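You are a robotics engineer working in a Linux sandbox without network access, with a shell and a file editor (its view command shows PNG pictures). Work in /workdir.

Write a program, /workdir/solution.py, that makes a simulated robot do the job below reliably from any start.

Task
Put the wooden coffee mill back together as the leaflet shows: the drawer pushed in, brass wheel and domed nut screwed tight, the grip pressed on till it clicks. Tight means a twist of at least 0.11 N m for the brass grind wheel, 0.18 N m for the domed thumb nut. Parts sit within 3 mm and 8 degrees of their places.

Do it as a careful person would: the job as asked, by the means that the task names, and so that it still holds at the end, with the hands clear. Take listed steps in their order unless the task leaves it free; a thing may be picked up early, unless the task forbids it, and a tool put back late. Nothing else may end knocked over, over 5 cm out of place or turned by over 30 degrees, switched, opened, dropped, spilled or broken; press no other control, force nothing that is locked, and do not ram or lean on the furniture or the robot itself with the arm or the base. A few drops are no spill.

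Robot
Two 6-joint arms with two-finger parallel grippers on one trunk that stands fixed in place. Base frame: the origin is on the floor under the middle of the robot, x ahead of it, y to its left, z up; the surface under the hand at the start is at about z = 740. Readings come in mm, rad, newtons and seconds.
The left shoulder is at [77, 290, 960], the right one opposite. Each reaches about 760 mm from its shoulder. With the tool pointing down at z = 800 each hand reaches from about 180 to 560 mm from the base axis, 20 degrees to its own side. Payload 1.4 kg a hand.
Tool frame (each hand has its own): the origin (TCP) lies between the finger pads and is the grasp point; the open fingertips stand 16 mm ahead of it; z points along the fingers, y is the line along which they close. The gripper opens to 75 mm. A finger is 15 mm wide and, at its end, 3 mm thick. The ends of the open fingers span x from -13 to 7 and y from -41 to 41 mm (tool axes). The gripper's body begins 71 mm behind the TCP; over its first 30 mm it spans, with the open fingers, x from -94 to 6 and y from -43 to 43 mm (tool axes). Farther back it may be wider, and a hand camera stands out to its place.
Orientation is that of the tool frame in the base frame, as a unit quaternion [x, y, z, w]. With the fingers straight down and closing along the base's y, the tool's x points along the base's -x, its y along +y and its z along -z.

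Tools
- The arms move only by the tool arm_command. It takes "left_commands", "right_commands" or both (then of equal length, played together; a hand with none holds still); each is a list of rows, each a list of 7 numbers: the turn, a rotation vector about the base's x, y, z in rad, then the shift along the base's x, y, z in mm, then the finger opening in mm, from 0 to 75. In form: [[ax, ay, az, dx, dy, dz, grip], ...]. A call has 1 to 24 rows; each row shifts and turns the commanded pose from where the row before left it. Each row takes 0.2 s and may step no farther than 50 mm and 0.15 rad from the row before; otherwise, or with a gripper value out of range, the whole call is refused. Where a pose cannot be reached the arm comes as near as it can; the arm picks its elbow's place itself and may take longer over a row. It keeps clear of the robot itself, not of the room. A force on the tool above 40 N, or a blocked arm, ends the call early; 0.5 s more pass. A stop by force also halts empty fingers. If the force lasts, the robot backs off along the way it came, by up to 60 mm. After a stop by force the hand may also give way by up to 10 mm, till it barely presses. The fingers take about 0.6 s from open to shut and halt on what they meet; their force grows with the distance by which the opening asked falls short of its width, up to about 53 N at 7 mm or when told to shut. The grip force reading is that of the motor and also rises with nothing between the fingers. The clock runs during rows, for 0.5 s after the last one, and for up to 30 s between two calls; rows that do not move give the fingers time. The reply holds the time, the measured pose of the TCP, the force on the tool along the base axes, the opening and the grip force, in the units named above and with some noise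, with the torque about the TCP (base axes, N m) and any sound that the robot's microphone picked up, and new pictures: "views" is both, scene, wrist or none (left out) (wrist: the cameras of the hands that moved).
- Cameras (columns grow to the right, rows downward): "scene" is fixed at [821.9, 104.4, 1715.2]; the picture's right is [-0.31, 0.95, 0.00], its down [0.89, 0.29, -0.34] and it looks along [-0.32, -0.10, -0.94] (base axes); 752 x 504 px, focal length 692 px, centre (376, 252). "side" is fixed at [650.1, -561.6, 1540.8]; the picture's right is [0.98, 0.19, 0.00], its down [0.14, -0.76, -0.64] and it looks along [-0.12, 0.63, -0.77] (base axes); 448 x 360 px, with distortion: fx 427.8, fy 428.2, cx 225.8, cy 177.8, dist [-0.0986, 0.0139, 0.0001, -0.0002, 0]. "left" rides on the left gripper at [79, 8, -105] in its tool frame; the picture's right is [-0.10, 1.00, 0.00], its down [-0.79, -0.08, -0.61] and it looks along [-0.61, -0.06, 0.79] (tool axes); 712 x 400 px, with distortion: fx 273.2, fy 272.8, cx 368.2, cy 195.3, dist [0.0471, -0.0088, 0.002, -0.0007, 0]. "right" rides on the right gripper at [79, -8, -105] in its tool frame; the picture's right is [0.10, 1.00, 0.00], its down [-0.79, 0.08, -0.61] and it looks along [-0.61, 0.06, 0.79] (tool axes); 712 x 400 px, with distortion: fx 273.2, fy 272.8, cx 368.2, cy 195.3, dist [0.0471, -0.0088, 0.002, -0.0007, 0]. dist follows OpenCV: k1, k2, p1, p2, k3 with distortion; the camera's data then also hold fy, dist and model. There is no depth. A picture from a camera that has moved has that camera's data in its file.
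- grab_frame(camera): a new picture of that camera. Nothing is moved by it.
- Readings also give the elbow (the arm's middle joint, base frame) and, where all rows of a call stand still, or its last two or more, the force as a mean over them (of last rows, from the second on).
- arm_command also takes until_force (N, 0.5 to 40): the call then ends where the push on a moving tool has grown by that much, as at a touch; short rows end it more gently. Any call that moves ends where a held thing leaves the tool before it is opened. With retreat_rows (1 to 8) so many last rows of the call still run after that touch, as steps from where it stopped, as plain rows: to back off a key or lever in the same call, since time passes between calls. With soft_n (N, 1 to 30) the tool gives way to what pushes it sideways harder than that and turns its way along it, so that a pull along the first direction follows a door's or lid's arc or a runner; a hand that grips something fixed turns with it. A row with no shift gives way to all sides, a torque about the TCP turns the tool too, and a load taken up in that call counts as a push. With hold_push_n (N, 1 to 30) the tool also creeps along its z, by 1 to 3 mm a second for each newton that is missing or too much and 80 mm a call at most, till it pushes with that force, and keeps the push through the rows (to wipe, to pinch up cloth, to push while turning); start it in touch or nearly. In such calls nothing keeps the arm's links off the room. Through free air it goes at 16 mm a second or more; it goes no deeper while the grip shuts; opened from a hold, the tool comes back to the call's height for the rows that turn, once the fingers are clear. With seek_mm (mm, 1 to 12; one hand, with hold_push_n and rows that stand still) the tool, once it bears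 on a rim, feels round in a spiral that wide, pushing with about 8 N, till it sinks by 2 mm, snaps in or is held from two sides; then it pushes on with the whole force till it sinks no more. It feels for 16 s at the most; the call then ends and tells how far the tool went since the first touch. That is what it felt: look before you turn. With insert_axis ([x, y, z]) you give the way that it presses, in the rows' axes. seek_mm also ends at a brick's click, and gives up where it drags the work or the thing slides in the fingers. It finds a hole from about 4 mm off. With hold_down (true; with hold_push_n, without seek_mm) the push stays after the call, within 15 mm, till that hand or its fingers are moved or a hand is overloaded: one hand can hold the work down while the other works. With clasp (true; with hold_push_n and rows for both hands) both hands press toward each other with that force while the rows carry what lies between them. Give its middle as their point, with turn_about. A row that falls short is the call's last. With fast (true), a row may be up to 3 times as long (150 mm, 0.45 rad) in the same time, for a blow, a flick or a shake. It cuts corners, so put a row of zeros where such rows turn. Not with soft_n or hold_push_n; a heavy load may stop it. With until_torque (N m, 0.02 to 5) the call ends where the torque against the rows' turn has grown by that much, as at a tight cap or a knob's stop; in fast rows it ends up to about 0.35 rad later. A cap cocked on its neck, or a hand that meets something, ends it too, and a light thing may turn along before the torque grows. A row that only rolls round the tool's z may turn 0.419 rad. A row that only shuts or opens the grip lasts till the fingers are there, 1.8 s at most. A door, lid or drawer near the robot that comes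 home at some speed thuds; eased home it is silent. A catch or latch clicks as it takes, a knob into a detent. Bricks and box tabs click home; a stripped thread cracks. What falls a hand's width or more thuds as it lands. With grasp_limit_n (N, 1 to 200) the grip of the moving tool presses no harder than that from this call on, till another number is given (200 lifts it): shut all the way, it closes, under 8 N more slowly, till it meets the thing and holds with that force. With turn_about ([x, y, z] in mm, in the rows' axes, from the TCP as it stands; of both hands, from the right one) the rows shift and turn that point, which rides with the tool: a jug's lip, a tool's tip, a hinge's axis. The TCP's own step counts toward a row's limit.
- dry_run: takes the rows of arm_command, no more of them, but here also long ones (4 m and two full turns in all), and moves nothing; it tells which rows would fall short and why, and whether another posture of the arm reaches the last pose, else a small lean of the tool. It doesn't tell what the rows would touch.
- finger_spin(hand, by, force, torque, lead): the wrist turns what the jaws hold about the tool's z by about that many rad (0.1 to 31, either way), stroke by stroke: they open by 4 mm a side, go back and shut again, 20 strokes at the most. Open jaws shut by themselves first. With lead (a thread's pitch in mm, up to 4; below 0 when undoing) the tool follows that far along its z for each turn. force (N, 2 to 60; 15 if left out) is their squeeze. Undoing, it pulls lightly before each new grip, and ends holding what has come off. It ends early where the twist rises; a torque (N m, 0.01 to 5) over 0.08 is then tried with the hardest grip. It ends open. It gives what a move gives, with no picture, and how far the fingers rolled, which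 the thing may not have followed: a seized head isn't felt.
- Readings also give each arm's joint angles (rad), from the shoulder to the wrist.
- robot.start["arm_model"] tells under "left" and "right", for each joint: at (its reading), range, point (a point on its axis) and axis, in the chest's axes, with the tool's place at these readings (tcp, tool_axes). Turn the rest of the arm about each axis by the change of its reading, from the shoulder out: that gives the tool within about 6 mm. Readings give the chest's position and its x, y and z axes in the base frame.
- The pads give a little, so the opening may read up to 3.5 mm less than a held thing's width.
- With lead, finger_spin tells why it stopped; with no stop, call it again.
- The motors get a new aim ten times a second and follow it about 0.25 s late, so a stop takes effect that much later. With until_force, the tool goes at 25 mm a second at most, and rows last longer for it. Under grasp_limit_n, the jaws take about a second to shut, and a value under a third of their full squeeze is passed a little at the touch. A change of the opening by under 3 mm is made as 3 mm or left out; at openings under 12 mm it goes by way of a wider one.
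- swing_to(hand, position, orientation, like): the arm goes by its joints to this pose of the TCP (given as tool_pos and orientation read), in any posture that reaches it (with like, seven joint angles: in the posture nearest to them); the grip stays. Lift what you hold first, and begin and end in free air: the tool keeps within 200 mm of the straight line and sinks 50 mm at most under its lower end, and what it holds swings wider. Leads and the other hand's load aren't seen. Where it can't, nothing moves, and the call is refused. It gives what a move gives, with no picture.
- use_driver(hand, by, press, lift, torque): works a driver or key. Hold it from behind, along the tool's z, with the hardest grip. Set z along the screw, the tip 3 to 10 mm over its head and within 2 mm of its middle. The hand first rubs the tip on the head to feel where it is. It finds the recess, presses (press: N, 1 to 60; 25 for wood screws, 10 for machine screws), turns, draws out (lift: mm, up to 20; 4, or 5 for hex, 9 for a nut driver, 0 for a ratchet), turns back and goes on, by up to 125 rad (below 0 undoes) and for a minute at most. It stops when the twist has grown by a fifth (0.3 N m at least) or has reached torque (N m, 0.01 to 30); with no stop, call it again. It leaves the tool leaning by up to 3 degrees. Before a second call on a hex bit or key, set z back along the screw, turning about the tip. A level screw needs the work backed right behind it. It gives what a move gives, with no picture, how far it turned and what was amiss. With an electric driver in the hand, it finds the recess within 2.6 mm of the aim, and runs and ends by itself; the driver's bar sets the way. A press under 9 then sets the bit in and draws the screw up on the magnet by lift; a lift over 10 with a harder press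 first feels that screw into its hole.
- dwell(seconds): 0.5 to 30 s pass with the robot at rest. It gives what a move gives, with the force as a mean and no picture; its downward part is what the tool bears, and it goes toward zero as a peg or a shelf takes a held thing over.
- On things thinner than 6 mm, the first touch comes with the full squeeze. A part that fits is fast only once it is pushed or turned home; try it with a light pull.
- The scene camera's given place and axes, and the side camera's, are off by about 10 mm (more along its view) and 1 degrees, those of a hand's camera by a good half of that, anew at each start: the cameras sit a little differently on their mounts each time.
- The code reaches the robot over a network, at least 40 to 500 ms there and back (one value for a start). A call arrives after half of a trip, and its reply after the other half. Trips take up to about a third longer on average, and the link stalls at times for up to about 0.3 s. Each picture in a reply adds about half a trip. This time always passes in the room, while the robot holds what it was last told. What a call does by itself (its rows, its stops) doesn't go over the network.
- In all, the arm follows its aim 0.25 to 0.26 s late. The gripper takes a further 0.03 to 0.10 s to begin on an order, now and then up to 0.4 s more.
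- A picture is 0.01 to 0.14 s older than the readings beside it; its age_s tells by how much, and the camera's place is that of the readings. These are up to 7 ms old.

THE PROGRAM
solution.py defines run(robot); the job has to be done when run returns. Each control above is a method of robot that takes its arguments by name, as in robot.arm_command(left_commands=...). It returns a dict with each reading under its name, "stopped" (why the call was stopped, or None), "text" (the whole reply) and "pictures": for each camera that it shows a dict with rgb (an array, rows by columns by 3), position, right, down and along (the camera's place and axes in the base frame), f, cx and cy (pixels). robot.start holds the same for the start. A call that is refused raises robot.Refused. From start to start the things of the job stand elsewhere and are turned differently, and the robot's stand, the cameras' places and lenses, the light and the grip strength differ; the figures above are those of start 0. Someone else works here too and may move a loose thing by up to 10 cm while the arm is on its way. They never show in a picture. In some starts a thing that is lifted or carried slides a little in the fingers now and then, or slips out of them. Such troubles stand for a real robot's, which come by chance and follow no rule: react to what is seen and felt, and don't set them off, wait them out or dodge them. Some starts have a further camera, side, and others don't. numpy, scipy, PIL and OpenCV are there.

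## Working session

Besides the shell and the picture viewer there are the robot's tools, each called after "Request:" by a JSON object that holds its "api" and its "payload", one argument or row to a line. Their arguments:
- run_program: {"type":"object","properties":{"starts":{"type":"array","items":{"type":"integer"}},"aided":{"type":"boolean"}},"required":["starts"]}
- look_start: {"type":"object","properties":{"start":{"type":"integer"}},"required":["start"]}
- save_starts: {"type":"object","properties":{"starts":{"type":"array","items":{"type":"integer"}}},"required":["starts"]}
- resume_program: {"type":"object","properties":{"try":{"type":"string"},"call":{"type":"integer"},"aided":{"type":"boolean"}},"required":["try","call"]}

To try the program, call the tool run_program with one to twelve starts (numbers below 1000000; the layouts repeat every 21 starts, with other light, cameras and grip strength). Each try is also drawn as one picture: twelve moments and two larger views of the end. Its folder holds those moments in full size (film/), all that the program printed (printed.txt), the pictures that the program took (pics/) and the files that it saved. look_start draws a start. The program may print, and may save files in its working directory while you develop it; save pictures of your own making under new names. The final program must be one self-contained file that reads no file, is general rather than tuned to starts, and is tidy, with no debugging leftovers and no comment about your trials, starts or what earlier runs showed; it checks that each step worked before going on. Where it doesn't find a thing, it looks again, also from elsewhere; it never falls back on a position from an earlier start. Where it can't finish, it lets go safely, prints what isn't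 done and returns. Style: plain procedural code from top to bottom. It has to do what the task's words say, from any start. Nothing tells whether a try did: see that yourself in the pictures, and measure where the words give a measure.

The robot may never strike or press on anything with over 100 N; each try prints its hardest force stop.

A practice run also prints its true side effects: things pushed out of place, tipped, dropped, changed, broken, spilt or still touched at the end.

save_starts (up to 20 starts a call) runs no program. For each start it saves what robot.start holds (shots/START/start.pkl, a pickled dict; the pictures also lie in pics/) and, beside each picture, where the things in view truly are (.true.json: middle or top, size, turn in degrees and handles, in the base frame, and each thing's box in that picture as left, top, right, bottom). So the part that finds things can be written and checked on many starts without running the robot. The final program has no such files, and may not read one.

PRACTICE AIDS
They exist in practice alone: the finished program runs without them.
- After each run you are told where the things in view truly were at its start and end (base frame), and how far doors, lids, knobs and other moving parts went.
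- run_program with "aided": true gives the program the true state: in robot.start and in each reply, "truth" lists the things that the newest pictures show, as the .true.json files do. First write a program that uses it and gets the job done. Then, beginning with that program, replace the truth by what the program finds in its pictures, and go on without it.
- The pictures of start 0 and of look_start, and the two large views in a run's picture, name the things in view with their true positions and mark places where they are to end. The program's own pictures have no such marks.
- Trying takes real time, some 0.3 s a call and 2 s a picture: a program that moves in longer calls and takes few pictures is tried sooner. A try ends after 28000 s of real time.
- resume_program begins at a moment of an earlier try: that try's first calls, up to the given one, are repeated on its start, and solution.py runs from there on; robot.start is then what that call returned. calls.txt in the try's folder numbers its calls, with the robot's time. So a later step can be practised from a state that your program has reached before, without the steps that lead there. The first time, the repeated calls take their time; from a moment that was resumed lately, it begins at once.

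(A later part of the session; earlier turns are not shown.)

```bash
cd /workdir/dev; cat p/8_act.py
```

```text
# ---------------------------------------------------------------- taking and putting down

def refit(views, spreads, reaches=REACHES, least=LEAST_SHARE):
    """Updates the poses of some things from pictures, if enough of each outline is found; returns whether it was."""
    poses, quality, _ = fit(views, {name: WORLD[name] for name in spreads}, spreads, reaches)
    if min(share for share, _ in quality.values()) < least:
        return False
    for name, pose in poses.items():
        note_pose(name, pose)
    return True


def confirm(views, name):
    """Makes sure by pictures that a thing rests on the table, within a finger's width of where it should."""
    known = resting(name, WORLD[name])
    turns = np.zeros(1) if spins_freely(name, known) else np.arange(-21, 22, 3) * DEGREE
    searched, _ = best_place(views, name, swung(known, apply(known, middle_of(name)), turns), grid(10.5, 1.5))
    (stayed, (stayed_share, _)), (moved, (moved_share, _)) = (
        [result[name] for result in fit(views, {name: pose}, {name: NEARBY}, REACHES)[:2]] for pose in (known, searched))
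    pose, share = (moved, moved_share) if moved_share > stayed_share + 0.12 else (stayed, stayed_share)
    if share < (LEAST_SHARE if name == MILL else FAIR_SHARE if lean_of(known) > 0.3 else GOOD_SHARE):
        if name != MILL:
            forget(name)
        raise Trouble(f"the {name} is not where it was")
    note_seen(views, name, pose)


def look_at(hand, name):
    """Confirms a part below the hand, from higher up if something hides it."""
    views = [look(hand)]
    if len(seen_edges(views[0], name, WORLD[name], WORLD)) < 0.6 * len(seen_edges(views[0], name, WORLD[name], {})):
        low = tool_now(hand)
        glide(hand, shifted(low, 50 * UP), rest=2)
        views.append(look(hand))
        glide(hand, low)
    confirm(views, name)


def width_for(name, tool):
    return RIM_WIDTH if name == DRAWER and -tool[2, 2] < np.cos(STEEPEST) else WIDTH[name]


def shut_on(hand, name, width):
    send(hand, [], 0, rest=2, grasp_limit_n=200)
    if not max(width - 6, 3) < gap_of(hand) < width + 2:
        raise Trouble(f"the fingers have missed the {name}")


def take(hand, name, tool, width, back=UP):
    """Picks a part off the table, after a close look at it; the hand comes to it from some way back."""
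    hold = np.linalg.inv(tool) @ WORLD[name]
    travel(hand, shifted(tool, 40 * back), opening=width + 14, rest=2)
    look_at(hand, name)
    tool = WORLD[name] @ np.linalg.inv(hold)
    if room_for(hand, tool, hand_balls(hand, width + 14), solids_but(name)) < -3.5:
        raise Trouble(f"the {name} cannot be taken that way")
    glide(hand, shifted(tool, 4 * back), 10)
    glide(hand, tool, 3)
    if not settle(hand, tool, 1.0, 1.0, 4) and np.linalg.norm(step_between(tool_now(hand), tool)[:3]) > 4:
        raise Trouble(f"the fingers do not get down to the {name}")
    shut_on(hand, name, width)
    ARM[hand].update(load=(name, np.linalg.inv(tool_now(hand)) @ WORLD[name]), held=gap_of(hand), origin=WORLD[name])
    glide(hand, shifted(tool, 40 * UP), 12)


def let_go(hand, away):
    """Opens the fingers and draws them away from what they held."""
    ARM[hand]["load"] = None
    send(hand, [], max(gap_of(hand), ARM[hand]["held"]) + 12)
    glide(hand, shifted(tool_now(hand), away), 14)


def put_down(hand, pose):
    """Puts the held part on the table."""
    name = ARM[hand]["load"][0]
    travel(hand, tool_for(hand, shifted(pose, 40 * UP)), 20)
    glide(hand, tool_for(hand, shifted(pose, 7 * UP)), 8)
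    glide(hand, tool_for(hand, shifted(pose, -1.5 * UP)), 3)
    let_go(hand, 40 * (UP if name == DRAWER else -tool_now(hand)[:3, 2]))
    look_at(hand, name)


def is_handy(name):
    """Whether a part stands so that it can be taken in the usual way and, once the drawer is in, be set on."""
    if lean_of(WORLD[name]) > 0.3:
        return False
    if DRAWER in MOUNTED:
        return grasp_for_seat(name)[0] > 0
    return max(ease_of(hand, name, WORLD[name], but=(MILL, SPINDLE)).max() for hand in SIDE) > 0


def clear_round(name):
    """Moves the nearest other part away from one that no hand can take."""
    middle = apply(WORLD[name], middle_of(name))
    gaps = {other: distance_to(solids_of(other, WORLD[other]), middle) for other in loose_things() if other != name}
    near = [other for other in sorted(gaps, key=gaps.get) if gaps[other] < 90 and is_handy(other)]
    if not near:
        raise Trouble(f"no hand can take the {name} as it lies")
    move_aside(near[0], np.r_[middle, 120][None])


def stand_up(name):
    """Brings a part that has fallen over or rolled away to stand at a handy place."""
    for _ in range(6):
        if is_handy(name):
            return
        move = plan_regrasp(name)
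        if move:
            hand, tool, width, pose = move
            take(hand, name, tool, width, -tool[:3, 2])
            put_down(hand, pose)
            park(hand)
        else:
            clear_round(name)
    raise Trouble(f"the {name} does not come to stand")


def move_aside(name, needed):
    stand_up(name)
    hand, tool, pose = free_spot(name, needed)
    take(hand, name, tool, width_for(name, tool))
    put_down(hand, pose)
    park(hand)


def mill_is_at(goal):
    move = step_between(WORLD[MILL], goal)
    return np.hypot(*move[:2]) < 6 and abs(move[5]) < 3 * DEGREE


def shift_mill(goal):
    """Takes the mill by its collar and slides it to a new pose, so gently that the drawer is not shaken out."""
    choices = []
    for hand in SIDE:
        tools = np.array([grasp_pose(MILL, pose, HEADINGS[PITCHES > 46 * DEGREE], PITCHES[PITCHES > 46 * DEGREE]) for pose in (WORLD[MILL], goal)])
        room = np.min([room_for(hand, shifted(tools, lift * UP), hand_balls(hand, 72), solids_but(MILL, *MOUNTED), False) for lift in (0, 30)], axis=(0, 1))
        merit = np.minimum(room, 25) - 8 * (link_joints(hand, tools)[..., 4:] ** 2).sum((0, 2)) + 75 * tools[0, :, 2, 0] - 1000 * (room < 3)
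        choices.append((merit.max(), hand, tools[0, merit.argmax()]))
    merit, hand, tool = max(choices, key=lambda choice: choice[0])
    if merit < -500:
        raise Trouble("no hand can slide the mill")
    hold = np.linalg.inv(tool) @ WORLD[MILL]
    travel(hand, shifted(tool, 25 * UP - 45 * level(heading_of(tool))), opening=75, rest=2)
    confirm([look(hand)], MILL)
    tool = WORLD[MILL] @ np.linalg.inv(hold)
    glide(hand, shifted(tool, 12 * UP))
    glide(hand, tool, 3)
    settle(hand, tool, 1.0, 0.8, 4)
    shut_on(hand, MILL, WIDTH[MILL])
    for _ in range(3):
        hold = np.linalg.inv(tool_now(hand)) @ WORLD[MILL]
        if mill_is_at(goal) or room_for(hand, goal @ np.linalg.inv(hold), hand_balls(hand, 72), solids_but(MILL, *MOUNTED)) < 3:
            break
        move = step_between(WORLD[MILL], goal) * [1, 1, 0, 0, 0, 55]
        drag = move / np.linalg.norm(move) * [5, 5, 0, 0, 0, 0.33]
        follow(hand, between(tool_now(hand), goal @ np.linalg.inv(hold)), 1.5, push=drag + np.r_[4 * UP, 0, 0, 0])
        glide(hand, tool_now(hand), rest=2)
        note_pose(MILL, tool_now(hand) @ hold)
        confirm([look(hand)], MILL)
    glide(hand, shifted(tool_now(hand), 12 * UP), 5, opening=75)
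    glide(hand, shifted(tool_now(hand), 18 * UP - 45 * level(heading_of(tool_now(hand)))), rest=2)
    confirm([look(hand)], MILL)
    park(hand)


# ---------------------------------------------------------------- the drawer

def drawn_out():
    return (np.linalg.inv(WORLD[DRAWER]) @ drawer_pose(WORLD[MILL], 0))[1, 3]


def inspect_drawer():
    """Finds from the side and from above where the mill is, and the drawer in the fingers; returns whether it did."""
    views = [look("right"), {**look("scene"), "slack": SCENE_SLACK / 6}]
    if not refit(views, {MILL: NEARBY, DRAWER: IN_HAND}):
        return False
    ARM["right"]["load"] = DRAWER, np.linalg.inv(tool_now("right")) @ WORLD[DRAWER]
    return True


def insert_drawer():
    """Takes the drawer with the right hand, rests its back on the mill's foot and slides it half way in."""
    pitches = PITCHES[PITCHES[:, 0] < STEEPEST, 0]
    tools = np.array([grasp_pose(DRAWER, drawer_pose(WORLD[MILL], out, lift), 0, pitches) for out, lift in DRAWER_WAY])
    room = room_for("right", tools, hand_balls("right", WIDTH[DRAWER] + 12), solids_but(DRAWER), False).min(0)
    ease = np.minimum(ease_of("right", DRAWER, WORLD[DRAWER])[:len(pitches), 0], 100 + 3 * np.minimum(room, 12) - 1000 * (room < 0))
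    if ease.max() < 0:
        raise Trouble("there is no room to put the drawer in")
    take("right", DRAWER, grasp_pose(DRAWER, WORLD[DRAWER], 0, pitches[ease.argmax()]), WIDTH[DRAWER])
    travel("right", tool_for("right", drawer_pose(WORLD[MILL], 98, 35)), 20)
    for _ in range(4):
        glide("right", tool_for("right", drawer_pose(WORLD[MILL], 98, 12)), 6, rest=2)
        if not inspect_drawer():
            raise Trouble("the drawer and its slot are not seen")
        settle("right", tool_for("right", drawer_pose(WORLD[MILL], 91, 6)), 1.5, 2.0, 2)
        settle("right", tool_for("right", drawer_pose(WORLD[MILL], 89, 2)), 0.8, 1.2, 4)
        for out in (78, 62, 46):
            glide("right", tool_for("right", drawer_pose(WORLD[MILL], out, 2)), 4)
            if drawn_out() > out + 7:
                break
        if inspect_drawer() and drawn_out() < 54:
            let_go("right", 32 * UP)
            MOUNTED.append(DRAWER)
            return
        glide("right", tool_for("right", drawer_pose(WORLD[MILL], 96, 3)), 6)
    raise Trouble("the drawer does not go into its slot")


def measure_drawer(view, farthest):
    """Finds in a picture how far the drawer stands out of the mill."""
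    confirm([view], MILL)
    drawer, _ = best_place([view], DRAWER, [drawer_pose(WORLD[MILL], 0)], np.arange(0, farthest, 0.5)[:, None] * -WORLD[MILL][:3, 1])
    level_spread = np.r_[2.5, 2.5, 0.1, 1e-3, 1e-3, 0.02]
    poses = fit([view], {MILL: WORLD[MILL], DRAWER: drawer}, {MILL: level_spread, DRAWER: level_spread}, (4, 3, 2, 1.5, 1.2, 1))[0]
    WORLD[DRAWER] = drawer_pose(WORLD[MILL], (np.linalg.inv(poses[DRAWER]) @ drawer_pose(poses[MILL], 0))[1, 3])


def push_drawer_home():
    """Pushes the knob with the back of a finger till the drawer is flush."""
    for beyond in (8, 13, 18):
        room, tool = knob_push(WORLD[MILL], solids_but(DRAWER))
        if room < -3:
            raise Trouble("there is no room to push the drawer home")
        outward = -WORLD[MILL][:3, 1]
        start = shifted(tool, (drawn_out() + 9) * outward)
        travel("right", shifted(start, 30 * UP), opening=0, grasp_limit_n=10)
        glide("right", start, 6)
        settle("right", start, 1.5, 2.0, 3)
        glide("right", shifted(tool, -beyond * outward), 4)
        glide("right", shifted(tool, 14 * outward), 6)
        glide("right", shifted(tool, 14 * outward + 30 * UP), 10, rest=2)
        measure_drawer(look("right"), 55)
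        if drawn_out() < FLUSH:
            return
    raise Trouble("the drawer does not go home")


# ---------------------------------------------------------------- setting parts on

def watch(hand, target, depth, across, slope=17 * DEGREE):
    """Brings the hand's camera to look down at a point, and at what is within some depth under it, at about a right angle to a heading."""
    random = np.random.default_rng(2)
    bearings, slopes = random.uniform(-np.pi, np.pi, 2000), slope + random.uniform(-12, 23, 2000) * DEGREE
    distances = random.uniform(190, 280, 2000)
    eyes = target + distances[:, None] * (np.sin(slopes)[:, None] * UP - np.cos(slopes)[:, None] * level(bearings))
    tools = watching(hand, eyes, target, np.pi / 2 - slopes - random.uniform(18, 40, 2000) * DEGREE)
    room = room_for(hand, tools, hand_balls(hand, 75), solids_but())
    lowest = np.linalg.inv(tools @ eye_of(hand)) @ np.r_[target - depth * UP, 1]
    merit = (np.minimum(room, 45) - 1000 * (room < 20) - 60 * np.cos(bearings - across) ** 2 - 0.1 * distances - 20 * abs(slopes - slope)
             - 8 * (link_joints(hand, tools)[:, 4:] ** 2).sum(1) + 200 * np.minimum(lowest[:, 1] / lowest[:, 2] + 0.5, 0))
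    if merit.max() < -500:
        raise Trouble(f"the {hand} hand finds no place to watch from")
    travel(hand, tools[merit.argmax()], opening=75, rest=2)


def both_views(hand):
    """Pictures of both hand cameras, in the frame of this hand."""
    return [look(hand), {**look(OTHER[hand]), "slack": 3 * POSE_SLACK}]


def inspect_hold(hand):
    """Finds, with both hand cameras, how the held part sits in the fingers and where its seat is."""
    name, views = ARM[hand]["load"][0], both_views(hand)
    if not refit(views, {MILL: NEARBY}):
        raise Trouble("the mill is not where it was")
    WORLD[name] = best_place(views, name, [WORLD[name]], grid(7.5, 1.5, np.arange(-9, 5, 1.5)))[0]
    spreads = {MILL: NEARBY, name: IN_HAND}
    if height_of(name) > tip_for(name):
        spreads[axle_for(name)] = NEARBY * [1, 1, 0.3, 1, 1, 1]
    if not refit(views, spreads, (5, 4, 3, 2, 1.5, 1.2), FAIR_SHARE):
        raise Trouble(f"the {name} is not seen in the fingers")
    ARM[hand]["load"] = name, np.linalg.inv(tool_now(hand)) @ WORLD[name]


def feel_in(hand, name, turn, radius):
    """Moves a part that has caught on an edge round in a circle, with a light push."""
    tool, share = tool_for(hand, seat_pose(name, height_of(name) - 8, turn)), np.linspace(0, 1, 40)
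    widths = radius * np.minimum(1, 5 * np.minimum(share, 1 - share))
    follow(hand, shifted(tool, widths[:, None] * level(3 * np.pi * share)), 2.5)


def lower(hand, name, turn):
    """Lets the held part down over the spindle or the pin, as far as it goes; returns whether it is set on."""
    tip, floor = tip_for(name), SET_ON[name]
    heights = np.r_[tip + 1.5, np.arange(tip - 6, floor, -10), floor - 2]
    for height in heights[heights < height_of(name)]:
        glide(hand, tool_for(hand, seat_pose(name, height, turn)), 4)
        for radius in (2.5, 4, 5.5):
            if height_of(name) > height + 4.5:
                feel_in(hand, name, turn, radius)
        if height_of(name) > height + 4.5:
            break
    return height_of(name) < floor + 3


def set_on(hand, name, turn):
    """Carries the held part to the mill and sets it on, with the other hand's camera watching."""
    tip = tip_for(name)
    travel(hand, tool_for(hand, seat_pose(name, tip + 28, turn)), 20)
    glide(hand, tool_for(hand, seat_pose(name, tip + 13, turn)), 6)
    watch(OTHER[hand], seat_pose(name, tip - 15)[:3, 3], tip - 15 - HOME[name], heading_of(tool_now(hand)))
    for _ in range(5):
        inspect_hold(hand)
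        if height_of(name) > tip + 1:
            settle(hand, tool_for(hand, seat_pose(name, tip + 7, turn)), 1.0, 2.0, 3)
        if lower(hand, name, turn):
            return
        glide(hand, shifted(tool_now(hand), 9 * UP), 4)
    raise Trouble(f"the {name} does not go on")


def rise_from(hand, name):
    """Lets go of a part on the mill, lifts the fingers over the spindle and looks how the part sits."""
    let_go(hand, max(WORLD[MILL][2, 3] + 205 - apply(tool_now(hand), CORNER)[2], 28) * UP)
    find_seated(both_views(hand), name)


def find_seated(views, name, least=LEAST_SHARE):
    """Finds how high a part sits on the spindle or the pin, and how it is turned."""
    refit(views, {MILL: NEARBY})
    pose = seat_pose(name, HOME[name], turn_of(name))
    if name == CRANK:
        pose = best_turn(views, CRANK, pose if NUT in MOUNTED else pose @ CRANK_DROOP)
    WORLD[name] = best_place(views, name, [pose], np.arange(-2, tip_for(name) - HOME[name] + 3)[:, None] * UP)[0]
    if not refit(views, {MILL: NEARBY, name: np.r_[0.7, 0.7, 2, DEGREE, DEGREE, 3 * DEGREE]}, (4, 3, 2, 1.5, 1.2), least):
        forget(name)
        raise Trouble(f"the {name} is not seen on the mill")
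    note_seen(views, name, WORLD[name])


def leave_on(hand, name, turn):
    """Lets go of a part that is set on; takes it again if it has caught on an edge or, not being round, points the wrong way."""
    MOUNTED.append(name)
    for tries_left in (2, 1, 0):
        tool = tool_now(hand)
        rise_from(hand, name)
        miss, caught = wrapped(turn - turn_of(name)) * (name not in ROUND), height_of(name) > SET_ON[name] + CAUGHT
        if not tries_left or not caught and abs(miss) < 2.2 * DEGREE:
            return
        glide(hand, shifted(tool, 6 * UP), 10)
        glide(hand, tool, 3)
        shut_on(hand, name, WIDTH[name])
        ARM[hand]["load"] = name, np.linalg.inv(tool_now(hand)) @ WORLD[name]
        tool = swung(tool_now(hand), WORLD[SPINDLE][:3, 3], miss)
        glide(hand, tool, 3)
        settle(hand, tool, 2.0, 3.0, 2)
        if caught:
            lower(hand, name, turn_of(name))


def look_at_seat(name):
    """Looks from two sides whether a part is on the mill, and how it sits there."""
    for hand in SIDE:
        watch(hand, seat_pose(name, HOME[name] + 25)[:3, 3], 25, 45 * DEGREE * SIDE[hand])
    WORLD.setdefault(name, seat_pose(name, HOME[name]))
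    if name not in MOUNTED:
        MOUNTED.append(name)
    find_seated(both_views("right"), name, 0.5)
    for hand in SIDE:
        park(hand)


# ---------------------------------------------------------------- screwing and pressing

def stroke(name, headings, pitch):
    """Tool poses round a part on the spindle, from one heading in the room to another."""
    return grasp_pose(name, seat_pose(name, height_of(name) + 1), np.linspace(*headings, 30) - yaw_of(WORLD[MILL]), pitch)


def widest_stroke(name):
    """The hand that best turns a part on the spindle, its pitch and the two headings between which it does."""
    seat, choices = seat_pose(name, HOME[name] + 1), []
    for hand in SIDE:
        easy = ease_of(hand, name, seat, (0, 12, 45)) - 1000 * (range_left(hand, link_joints(hand, grasp_pose(name, seat, HEADINGS, PITCHES))) < 0.15)
        for steps in range(8, 22):
            span = np.min([np.roll(easy, step, axis=1) for step in range(steps + 1)], axis=0) - 100 * abs(PITCHES - 0.6) + 4 * steps
            row, column = np.unravel_index(span.argmax(), span.shape)
            first = wrapped(HEADINGS[row, column] + yaw_of(WORLD[MILL]))
            choices.append((span.max(), hand, PITCHES[row, column], first, first - steps * HEADINGS[0, 1]))
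    if max(choices)[0] < 0:
        raise Trouble(f"no hand has room to turn the {name}")
    return max(choices)[1:]


def twist(hand, name):
    """Turns the gripped part slowly with the hardest grip; returns whether its twist stopped the hand."""
    shut_on(hand, name, WIDTH[name])
    aims = [swung(ARM[hand]["aim"], WORLD[SPINDLE][:3, 3], -step * DEGREE) for step in range(1, 21)]
    return "torque" in str(send(hand, aims, until_torque=TWIST[name]))


def start_thread(hand):
    """Gives the held part its first turn on the thread, with a light push."""
    park(OTHER[hand])
    turning = np.array([swung(tool_now(hand), WORLD[SPINDLE][:3, 3], angle) for angle in np.linspace(0, -65 * DEGREE, 20)])
    follow(hand, turning, push=np.r_[-2 * UP, 0, 0, 0])
    ARM[hand]["load"] = None


def screw_down(name):
    """Runs a part down its thread with a grip that slips, and tightens it till it has stopped the hand twice in a row."""
    hand, pitch, first, last = widest_stroke(name)
    park(OTHER[hand])
    travel(hand, shifted(stroke(name, (first, last), pitch)[15], 42 * UP), opening=WIDTH[name] + 12, rest=2)
    find_seated([look(hand)], name)
    glide(hand, stroke(name, (first, last), pitch)[15], 8)
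    stops = 0
    for _ in range(50):
        follow(hand, stroke(name, (heading_of(tool_now(hand)), first), pitch), opening=WIDTH[name] + 12)
        near = height_of(name) < HOME[name] + 1.5
        end = first - 20 * DEGREE if stops else last + 22 * DEGREE * near
        follow(hand, stroke(name, (first, end), pitch), opening=0, grasp_limit_n=9)
        if gap_of(hand) < WIDTH[name] - 6:
            raise Trouble(f"the fingers have slid off the {name}")
        stops = stops + 1 if near and twist(hand, name) else 0
        if stops == 2:
            break
        WORLD[name] = seat_pose(name, max(height_of(name) - THREAD_PITCH[name] * (first - end) / (2 * np.pi), HOME[name]))
    rise_from(hand, name)
    if stops < 2:
        raise Trouble(f"the {name} does not get tight")
    if name == NUT:
        find_seated(both_views(hand) + [look("scene")], CRANK)


def press_grip():
    """Presses on the grip with shut fingers, harder and harder, till it clicks."""
    tools = tool_pose(WORLD[GRIP][:3, 3] * [1, 1, 0] + (WORLD[MILL][2, 3] + HOME[GRIP] + GRIP_HEIGHT + 2) * UP, HEADINGS, PITCHES - 15 * DEGREE) @ upright(-CORNER)
    choices = []
    for hand in SIDE:
        links, pressing = link_joints(hand, tools), aims_for(hand, tools, np.r_[-30 * UP, 0, 0, 0])
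        room = room_for(hand, tools, hand_balls(hand, 0), solids_but(GRIP), False)
        left = np.minimum(range_left(hand, links), np.minimum(pressing - JOINT_LOW, JOINT_HIGH - pressing).min(-1))
        merit = np.minimum(room, 15) + 100 * np.minimum(left, 0.25) - 40 * PITCHES - 30 * links[..., 4] ** 2 - 1000 * (room < 3)
        choices.append((merit.max(), hand, tools[np.unravel_index(merit.argmax(), merit.shape)]))
    _, hand, tool = max(choices, key=lambda choice: choice[0])
    park(OTHER[hand])
    travel(hand, shifted(tool, 25 * UP), opening=0, grasp_limit_n=10)
    glide(hand, shifted(tool, 5 * UP), 5)
    settle(hand, shifted(tool, 4 * UP), 0.8, 1.5, 3)
    glide(hand, tool, 3)
    LINK["heard"] = ""
    for force in (4, 9, 13, 16, 18, 20, 22, 24, 0):
        if not (force and clicked()):
            aims = np.linspace(unchain(hand, ARM[hand]["aim"]), aims_for(hand, tool, np.r_[-force * UP, 0, 0, 0]), 12)
            send(hand, paced(hand, aims, 6 if force else 15), rest=2)
    glide(hand, shifted(tool, 25 * UP), rest=2)
    if not clicked():
        raise Trouble("the grip does not click")
    find_seated(both_views(hand), GRIP)


def clicked():
    return "snap" in LINK["heard"] or "click" in LINK["heard"]
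```

```bash
cd /workdir/dev; cat p/A_job.py p/9_find.py p/6_survey.py
```

```text
# ---------------------------------------------------------------- the job

def bring_mill_to(goal):
    if not mill_is_at(goal):
        shift_mill(goal)


def fit_drawer(first):
    """Makes room before the slot, puts the drawer in, pushes it home and brings the mill back near its first pose."""
    if DRAWER not in WORLD:
        raise Trouble("the drawer is not found")
    if DRAWER not in MOUNTED:
        stand_up(DRAWER)
    for limit in (2.2, 3.0):
        if DRAWER not in MOUNTED or drawn_out() > FLUSH:
            goal, needed, in_the_way = plan_drawer()
            for name in in_the_way:
                move_aside(name, needed)
            bring_mill_to(goal)
            if DRAWER not in MOUNTED:
                insert_drawer()
            push_drawer_home()
            park("right")
        bring_mill_to(plan_rest(first))
        measure_drawer(look("scene"), 5)
        if drawn_out() < limit:
            return
    raise Trouble("the drawer slides out again")


def fit_part(name):
    """Sets a part on the mill, and screws or presses it home if it is of that kind."""
    if name == GRIP and PIN not in MOUNTED:
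        WORLD[PIN] = WORLD[CRANK] @ upright(THROW)
        MOUNTED.append(PIN)
    if name in MOUNTED or name not in WORLD:
        look_at_seat(name)
    else:
        stand_up(name)
        _, hand, tool, turn = grasp_for_seat(name)
        take(hand, name, tool, WIDTH[name])
        turn += CRANK_LEAD * (name == CRANK)
        set_on(hand, name, turn)
        if name in TWIST:
            start_thread(hand)
        leave_on(hand, name, turn)
    if name in TWIST:
        screw_down(name)
    if name == GRIP:
        press_grip()
    if height_of(name) > HOME[name] + CAUGHT:
        raise Trouble(f"the {name} has not gone down to its place")


def withdraw():
    """Puts back or lets go of whatever is held, and parks both arms."""
    for hand in sorted(SIDE, key=lambda hand: bool(ARM[hand]["load"])):
        if ARM[hand]["load"] and ARM[hand]["load"][0] not in MOUNTED:
            name = ARM[hand]["load"][0]
            if name != DRAWER and np.linalg.norm(WORLD[name][:2, 3] - seat_pose(name, 0)[:2, 3]) < 20:
                glide(hand, shifted(tool_now(hand), max(tip_for(name) + 20 - height_of(name), 1) * UP), 6)
            put_down(hand, ARM[hand]["origin"])
        elif ARM[hand]["opening"] == 0 and gap_of(hand) > 3:
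            let_go(hand, 35 * UP)
        park(hand)


def attempt(step, *args):
    """Does a step of the job, and tries it again from a fresh look if it goes wrong."""
    for left in range(5, -1, -1):
        try:
            withdraw()
            review()
            return step(*args)
        except Trouble as trouble:
            if not left:
                raise
            print(f"Trying again, as {trouble}.")


def run(robot):
    begin(robot)
    to_do = list(PARTS)
    try:
        survey()
        first = WORLD[MILL]
        for name in PARTS:
            if name == DRAWER:
                attempt(fit_drawer, first)
            else:
                attempt(fit_part, name)
            to_do.remove(name)
    except (Trouble, robot.Refused) as trouble:
        print(f"Stopped, as {trouble}. Not done: {', '.join(to_do)}.")
    withdraw()
# ---------------------------------------------------------------- finding things

# Per thing, in logarithms of its colour over the table's: how bright it is, its red over green and its green over blue.
COLOUR = {MILL: (-1.12, 0.04, -0.03), DRAWER: (-0.58, 0.28, 0.35), CONE: (-0.44, 0, 0), BURR: (-1.33, 0, 0), SLEEVE: (0, 0, 0),
          HOPPER: (-1.4, -0.53, 0.07), WHEEL: (-0.5, 0.23, 0.95), LOCK: (-0.65, 0.9, 0.05), CRANK: (-1.22, 0.02, -0.05),
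          NUT: (-0.34, 0, -0.03), GRIP: (-0.23, 0.2, 0.34)}
LEAST_MERIT = 0.15
EASIEST_FIRST = [HOPPER, DRAWER, BURR, CRANK, WHEEL, LOCK, GRIP, CONE, NUT, SLEEVE]


def table_spots(step):
    spots = grid(420, step) + [580, 0, TABLE]
    return spots[abs(spots[:, 0] - 580) < 290]


def likeness_map(view, name, mask):
    """Per pixel, how well the picture has a thing's colour."""
    spots = grid(200, 10) + [600, 0, TABLE]
    colours, clear = (next(sampled(view, image, spots, np.zeros((1, 3))))[0] for image in (view["image"], mask))
    ratio = np.log((view["image"] + np.float32(6)) / (np.median(colours[clear > 0] if clear.any() else colours, axis=0) + 6))
    tint = ratio @ [[1 / 3, 1, 0], [1 / 3, -1, 1], [1 / 3, 0, -1]]
    spread = np.r_[0.45, 0.09 + 0.35 * np.abs(COLOUR[name][1:])]
    return (np.exp(-0.5 * (((tint - COLOUR[name]) / spread) ** 2).sum(2)) * mask).astype(np.float32)


def turns_of(name, pose):
    """The turns about the vertical in which to look for a thing. The mill faces away from the robot, as the leaflet does."""
    if name == MILL:
        return yaw_of(WORLD.get(MILL, upright(np.zeros(3), np.pi / 2))) + np.arange(-44, 46, 4) * DEGREE
    if spins_freely(name, pose):
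        return np.zeros(1)
    return np.arange(0, 360, 6 if name in (DRAWER, CRANK) else 12) * DEGREE


def sightings(view, name, down=-UP, count=4):
    """Poses on the table at which a picture shows something like a thing with some side down, and how well it does; the best first."""
    mask = view["free"].copy()
    for other, pose in WORLD.items():
        if other != name and (name != MILL or other not in MOUNTED):
            blot(mask, view, apply(pose, SHAPES[other]["points"][::3]), 1)
    likeness, surface = likeness_map(view, name, mask), surface_of(name)
    rest = shifted(resting(name, upright(-middle_of(name)), down), -TABLE * UP)
    spots = table_spots(4 if name == MILL else 2.5)
    near = cv2.GaussianBlur(likeness, (0, 0), 4)
    spots = spots[np.concatenate(list(sampled(view, near, apply(rest, middle_of(name))[None], spots)))[:, 0] > (0.3 if name == MILL else 0.12)]
    view = {**view, "slope": slope_map(view, mask), "free": np.ones_like(mask), "fingers": {}}
    tiles = np.rint(spots[:, :2] / 140) @ [1, 99]
    scores, yaws = np.zeros(len(spots)), np.zeros(len(spots))
    for tile in np.unique(tiles):
        inside = np.where(tiles == tile)[0]
        centre = spots[inside].mean(0)
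        for yaw in turns_of(name, rest):
            pose, shifts = upright(centre, yaw) @ rest, spots[inside] - centre
            edges, length = edge_score(view, name, pose, shifts, {})
            colour = np.concatenate([part.mean(1) for part in sampled(view, likeness, apply(pose, surface), shifts)])
            score = edges / (length + 5) * np.sqrt(colour)
            yaws[inside[score > scores[inside]]] = yaw
            scores[inside] = np.maximum(scores[inside], score)
    found = []
    while len(found) < count and scores.max(initial=0) > 0:
        best = scores.argmax()
        found.append((scores[best], upright(spots[best], yaws[best]) @ rest))
        scores[np.linalg.norm(spots - spots[best], axis=1) < 22] = 0
    return found


def find_leaflet(view):
    """The leaflet stands between the robot and the work, and faces the work."""
    shifts = grid(120, 4)
    return best_place([view], LEAFLET, upright([275, 0, TABLE], np.arange(66, 115, 2) * DEGREE), shifts[abs(shifts[:, 0]) < 55])[0]


def checked(name, pose, views, span=4):
    """Makes a sighting exact in some pictures; returns how much of the outline lies on edges, and the pose."""
    ways = [pose] if spins_freely(name, pose) or name == MILL else [pose, swung(pose, apply(pose, middle_of(name)), np.pi)]
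    pose, _ = best_place(views, name, ways, grid(span, 1.5))
    poses, quality, _ = fit(views, {name: pose}, {name: STANDING}, (4, 3, 2, 1.5, 1.2, 1))
    share, length = quality[name]
    return share * length / (length + 10), best_turn(views[:3], SPOKES, poses[name], 90) if name == HOPPER else poses[name]


def candidates(name, overviews, closeups, downs=(-UP,), span=4):
    """Where a thing may be: its sightings in some pictures, checked in further ones. Each has a merit, a share of edges and a pose."""
    found = []
    for score, pose, view in sorted(((*seen, view) for view in overviews for down in downs for seen in sightings(view, name, down)),
                                    key=lambda seen: -seen[0])[:12]:
        if score > LEAST_MERIT:
            others = sorted((other for other in closeups if other is not view), key=lambda other: -len(seen_edges(other, name, pose, WORLD)))
            share, pose = checked(name, pose, [view] + others[:8], span)
            found.append((score * share, share, pose))
    return sorted((choice for choice in found if choice[0] > LEAST_MERIT), key=lambda choice: -choice[0])


def examine(name, pose):
    """Looks closely, from two sides, whether a part lies about where it was sighted and on which side; returns whether it does."""
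    middle, views = apply(pose, middle_of(name)), []
    hand, WORLD[name] = "left" if middle[1] > 0 else "right", pose
    for across in (45 * DEGREE, -45 * DEGREE):
        watch(hand, middle, 0, across, 45 * DEGREE)
        views.append(look(hand))
    park(hand)
    del WORLD[name]
    choices = [checked(name, pose, views)] + [choice[1:] for choice in candidates(name, views, views, downs_of(name))[:3]]
    share, pose = max(choices, key=lambda choice: choice[0])
    if share > GOOD_SHARE:
        WORLD[name] = pose
    return name in WORLD


def overlook(hand):
    """Pictures of the table from above, from several places."""
    views = []
    for x, y, heading in ((470, 330, -40), (470, 260, 0), (400, 120, 0), (420, 170, -70)):
        tool = tool_pose([x, y * SIDE[hand], 1010], heading * SIDE[hand] * DEGREE, 24 * DEGREE)
        if room_for(hand, tool, hand_balls(hand, 75), solids_but()) > 20:
            travel(hand, tool, opening=75, rest=2)
            views.append(look(hand))
    park(hand)
    return views


def review():
    """With both arms parked, looks whether the things are still where they were, and finds those that are not."""
    scene = look("scene")
    WORLD[SPINDLE] = WORLD[MILL]
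    lost = [name for name in EASIEST_FIRST if name not in WORLD]
    for name in [MILL] + loose_things():
        note_pose(name, resting(name, WORLD[name]))
        poses, quality, _ = fit([scene], {name: WORLD[name]}, {name: STANDING * [0.3, 0.3, 1, 1, 1, 0.3]}, (3, 2, 1.5, 1.2))
        if quality[name][0] > GOOD_SHARE:
            note_pose(name, poses[name])
        elif quality[name][1] > 15:
            lost.append(name)
            if name != MILL:
                forget(name)
    closeups = [view for hand in SIDE for view in overlook(hand)] if lost else []
    if MILL in lost:
        for _, _, pose in candidates(MILL, [scene], closeups)[:1]:
            note_pose(MILL, pose)
    for name in (name for name in EASIEST_FIRST if name in lost):
        places = [pose for overviews in ([scene], closeups) for _, _, pose in candidates(name, overviews, closeups, downs_of(name))[:2]]
        if not any(examine(name, pose) for pose in places):
            print(f"The {name} is not seen on the table.")


# ---------------------------------------------------------------- getting to know the room

def begin(robot):
    LINK.update(robot=robot, reading=robot.start, heard="")
    for hand in SIDE:
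        ARM[hand] = {"mount": np.linalg.inv(read_pose(hand)) @ camera_pose(robot.start["pictures"][hand]),
                     "errors": USUAL_ERRORS, "base": base_of(hand, USUAL_ERRORS), "fingers": np.eye(4),
                     "aim": read_pose(hand), "opening": 75.0, "load": None, "held": 0.0}


def park(hand):
    rest = tool_pose([390, 400 * SIDE[hand], 1020], 0, 20 * DEGREE)
    if np.linalg.norm(step_between(tool_now(hand), rest)[:3]) > 30:
        travel(hand, rest)


def watching(hand, eyes, target, pitches, turns=0.0):
    """Tool poses that put the hand's camera at these places, facing a target."""
    sight = target - eyes
    tools = tool_pose(np.zeros(3), np.arctan2(sight[:, 1], sight[:, 0]) + turns, pitches)
    return shifted(tools, eyes - tools[:, :3, :3] @ eye_of(hand)[:3, 3])


def calibration_views(hand, count=17):
    """Pictures of the work from postures that are as unlike as can be."""
    random, target = np.random.default_rng(1), WORLD[MILL][:3, 3] + 70 * UP
    eyes = random.uniform([370, 30, 830], [660, 340, 1060], (2500, 3)) * [1, SIDE[hand], 1]
    sight = target - eyes
    pitches = np.arctan2(np.hypot(*sight.T[:2]), -sight[:, 2]) + random.uniform(-38, -10, len(eyes)) * DEGREE
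    tools = watching(hand, eyes, target, pitches, random.uniform(-0.45, 0.45, len(eyes)))
    tools = (tools @ upright(np.zeros(3), random.uniform(-0.25, 0.25, len(eyes))))[abs(pitches - 0.45) < 0.53]
    tools = tools[room_for(hand, tools, hand_balls(hand, 75), solids_but()) > 32]
    links = link_joints(hand, tools) * [1.5, 1, 1, 1, 1, 0.7]
    chosen = [0]
    while len(chosen) < count:
        chosen.append(int(cdist(links, links[chosen]).min(1).argmax()))
    views, last = [], chosen[0]
    while chosen:
        last = chosen.pop(int(cdist(links[[last]], links[chosen]).argmin()))
        travel(hand, tools[last], margin=24, opening=(75, 45, 20)[len(views) % 3], rest=2)
        views.append(look(hand))
    park(hand)
    return views


def find_fingers(hand, views):
    """Finds where the fingers stand before the hand's camera."""
    fingers, camera = np.eye(4), mount_of(hand, ARM[hand]["errors"])
    trust = 1 / np.r_[1.5, 1.5, 1.5, np.full(3, 0.3 * DEGREE)] ** 2
    for reach in (6, 4, 3, 2, 1.5, 1.5):
        system, pull = np.diag(trust), -trust * step_between(np.eye(4), fingers)
        for view in views:
            view = {**view, "pose": camera}
            places = {side: np.linalg.inv(camera) @ pose for side, pose in finger_poses(fingers, view["gap"]).items()}
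            for side, place in places.items():
                shape = {**FINGERS[side], "sharp": FINGERS[side]["sharp"] & False}
                index = outline(view, shape, place, [apply(places[-side], FINGERS[-side]["triangles"])])
                index = index[shape["points"][index, 2] > -35]
                if len(index) > 4:
                    points, offset, rate, weight = edge_rows(view, shape, camera @ place, index, reach)
                    rows = np.c_[rate, np.cross(points, rate)]
                    system += rows.T @ (rows * weight[:, None]) / len(views)
                    pull += rows.T @ (weight * offset) / len(views)
        fingers = nudged(fingers, np.linalg.solve(system, pull))
    ARM[hand]["fingers"] = fingers


def calibrate_arms():
    """Calibrates both arms while the things' places are known only roughly; returns the pictures taken."""
    rough = [box(320, 450, TABLE, TABLE + 30, (610, 0)), post(95, TABLE, TABLE + 85, WORLD[MILL][:2, 3]),
             post(25, TABLE, TABLE + 195, WORLD[MILL][:2, 3])]
    KEEP_OUT.extend(rough)
    views = [view for hand in SIDE for view in calibration_views(hand)]
    del KEEP_OUT[-len(rough):]
    agreeing = calibrate(views)
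    for hand in SIDE:
        own = [view for view in views if view["camera"] == hand]
        if sum(count > 25 for view, count in zip(views, agreeing) if view["camera"] == hand) < 9:
            raise Trouble(f"the {hand} arm could not be calibrated")
        find_fingers(hand, own)
    return [placed_view({**view, "slack": POSE_SLACK / 4}, view["pose"]) for view in views]


def level_on_mill(views):
    """Finds the mill in the hands' pictures and sets the room's frame level with its foot; returns the views in that frame."""
    turned = WORLD[MILL] @ upright(np.zeros(3), np.arange(-1, 2) * 3 * DEGREE)
    mill, _ = best_place(views[::4], MILL, turned, grid(54, 3, np.arange(-12, 13, 4)))
    mill = fit(views[::2], {MILL: mill}, {MILL: np.r_[5, 5, 5, np.full(3, 2 * DEGREE)]}, (8, 6, 4, 3, 2, 2))[0][MILL]
    poses, quality, _ = fit(views, {MILL: mill}, {MILL: np.r_[5, 5, 5, np.full(3, 2 * DEGREE)]}, (3, 2, 1.5, 1.2))
    if quality[MILL][0] < FAIR_SHARE:
        raise Trouble("the hand cameras do not find the mill")
    WORLD[MILL] = upright([*poses[MILL][:2, 3], TABLE], yaw_of(poses[MILL]))
    change = WORLD[MILL] @ np.linalg.inv(poses[MILL])
    for hand in SIDE:
        ARM[hand]["base"] = change @ ARM[hand]["base"]
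    return [placed_view(view, change @ view["pose"]) for view in views]


def register(scene, views):
    """Finds from the known things where the scene camera truly is; returns its view from there."""
    poses, _, cameras = fit([scene] + views, dict(WORLD), dict.fromkeys(WORLD, STANDING), (8, 6, 4, 3, 2, 2, 1.5, 1.2))
    WORLD.update(poses)
    LINK["scene"] = cameras[0]
    return placed_view(scene, cameras[0])


def find_all(views, scene):
    """Finds the leaflet and the parts, the large ones first."""
    seen, _ = best_place([scene], MILL, [WORLD[MILL]], grid(60, 1.5))
    scene = placed_view(scene, shifted(scene["pose"], WORLD[MILL][:3, 3] - seen[:3, 3]))
    WORLD[LEAFLET] = fit(views, {LEAFLET: find_leaflet(scene)}, {LEAFLET: STANDING}, (12, 9, 6, 4, 3, 2, 1.5, 1.2))[0][LEAFLET]
    for names, slack in ((EASIEST_FIRST[:4], 12), (EASIEST_FIRST[4:], 4)):
        scene = register(scene, views[::2])
        for name in names:
            for _, _, pose in candidates(name, [{**scene, "slack": SCENE_SLACK * slack / 60}], views, span=slack)[:1]:
                WORLD[name] = pose
    register(scene, views)


def survey():
    """Gets to know the arms, the cameras and the things on the table."""
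    for hand in SIDE:
        glide(hand, tool_pose(tool_now(hand)[:3, 3] + [30, 0, 35], 0, 20 * DEGREE), 25)
    for hand in SIDE:
        park(hand)
    scene = look("scene")
    for _, pose in sightings(scene, MILL, count=1):
        WORLD[MILL], WORLD[LEAFLET] = pose, find_leaflet(scene)
    if MILL not in WORLD:
        raise Trouble("the mill is not seen")
    views = level_on_mill(calibrate_arms())
    find_all(views, look("scene"))
    WORLD[SPINDLE] = WORLD[MILL]
    MOUNTED.append(SPINDLE)
```

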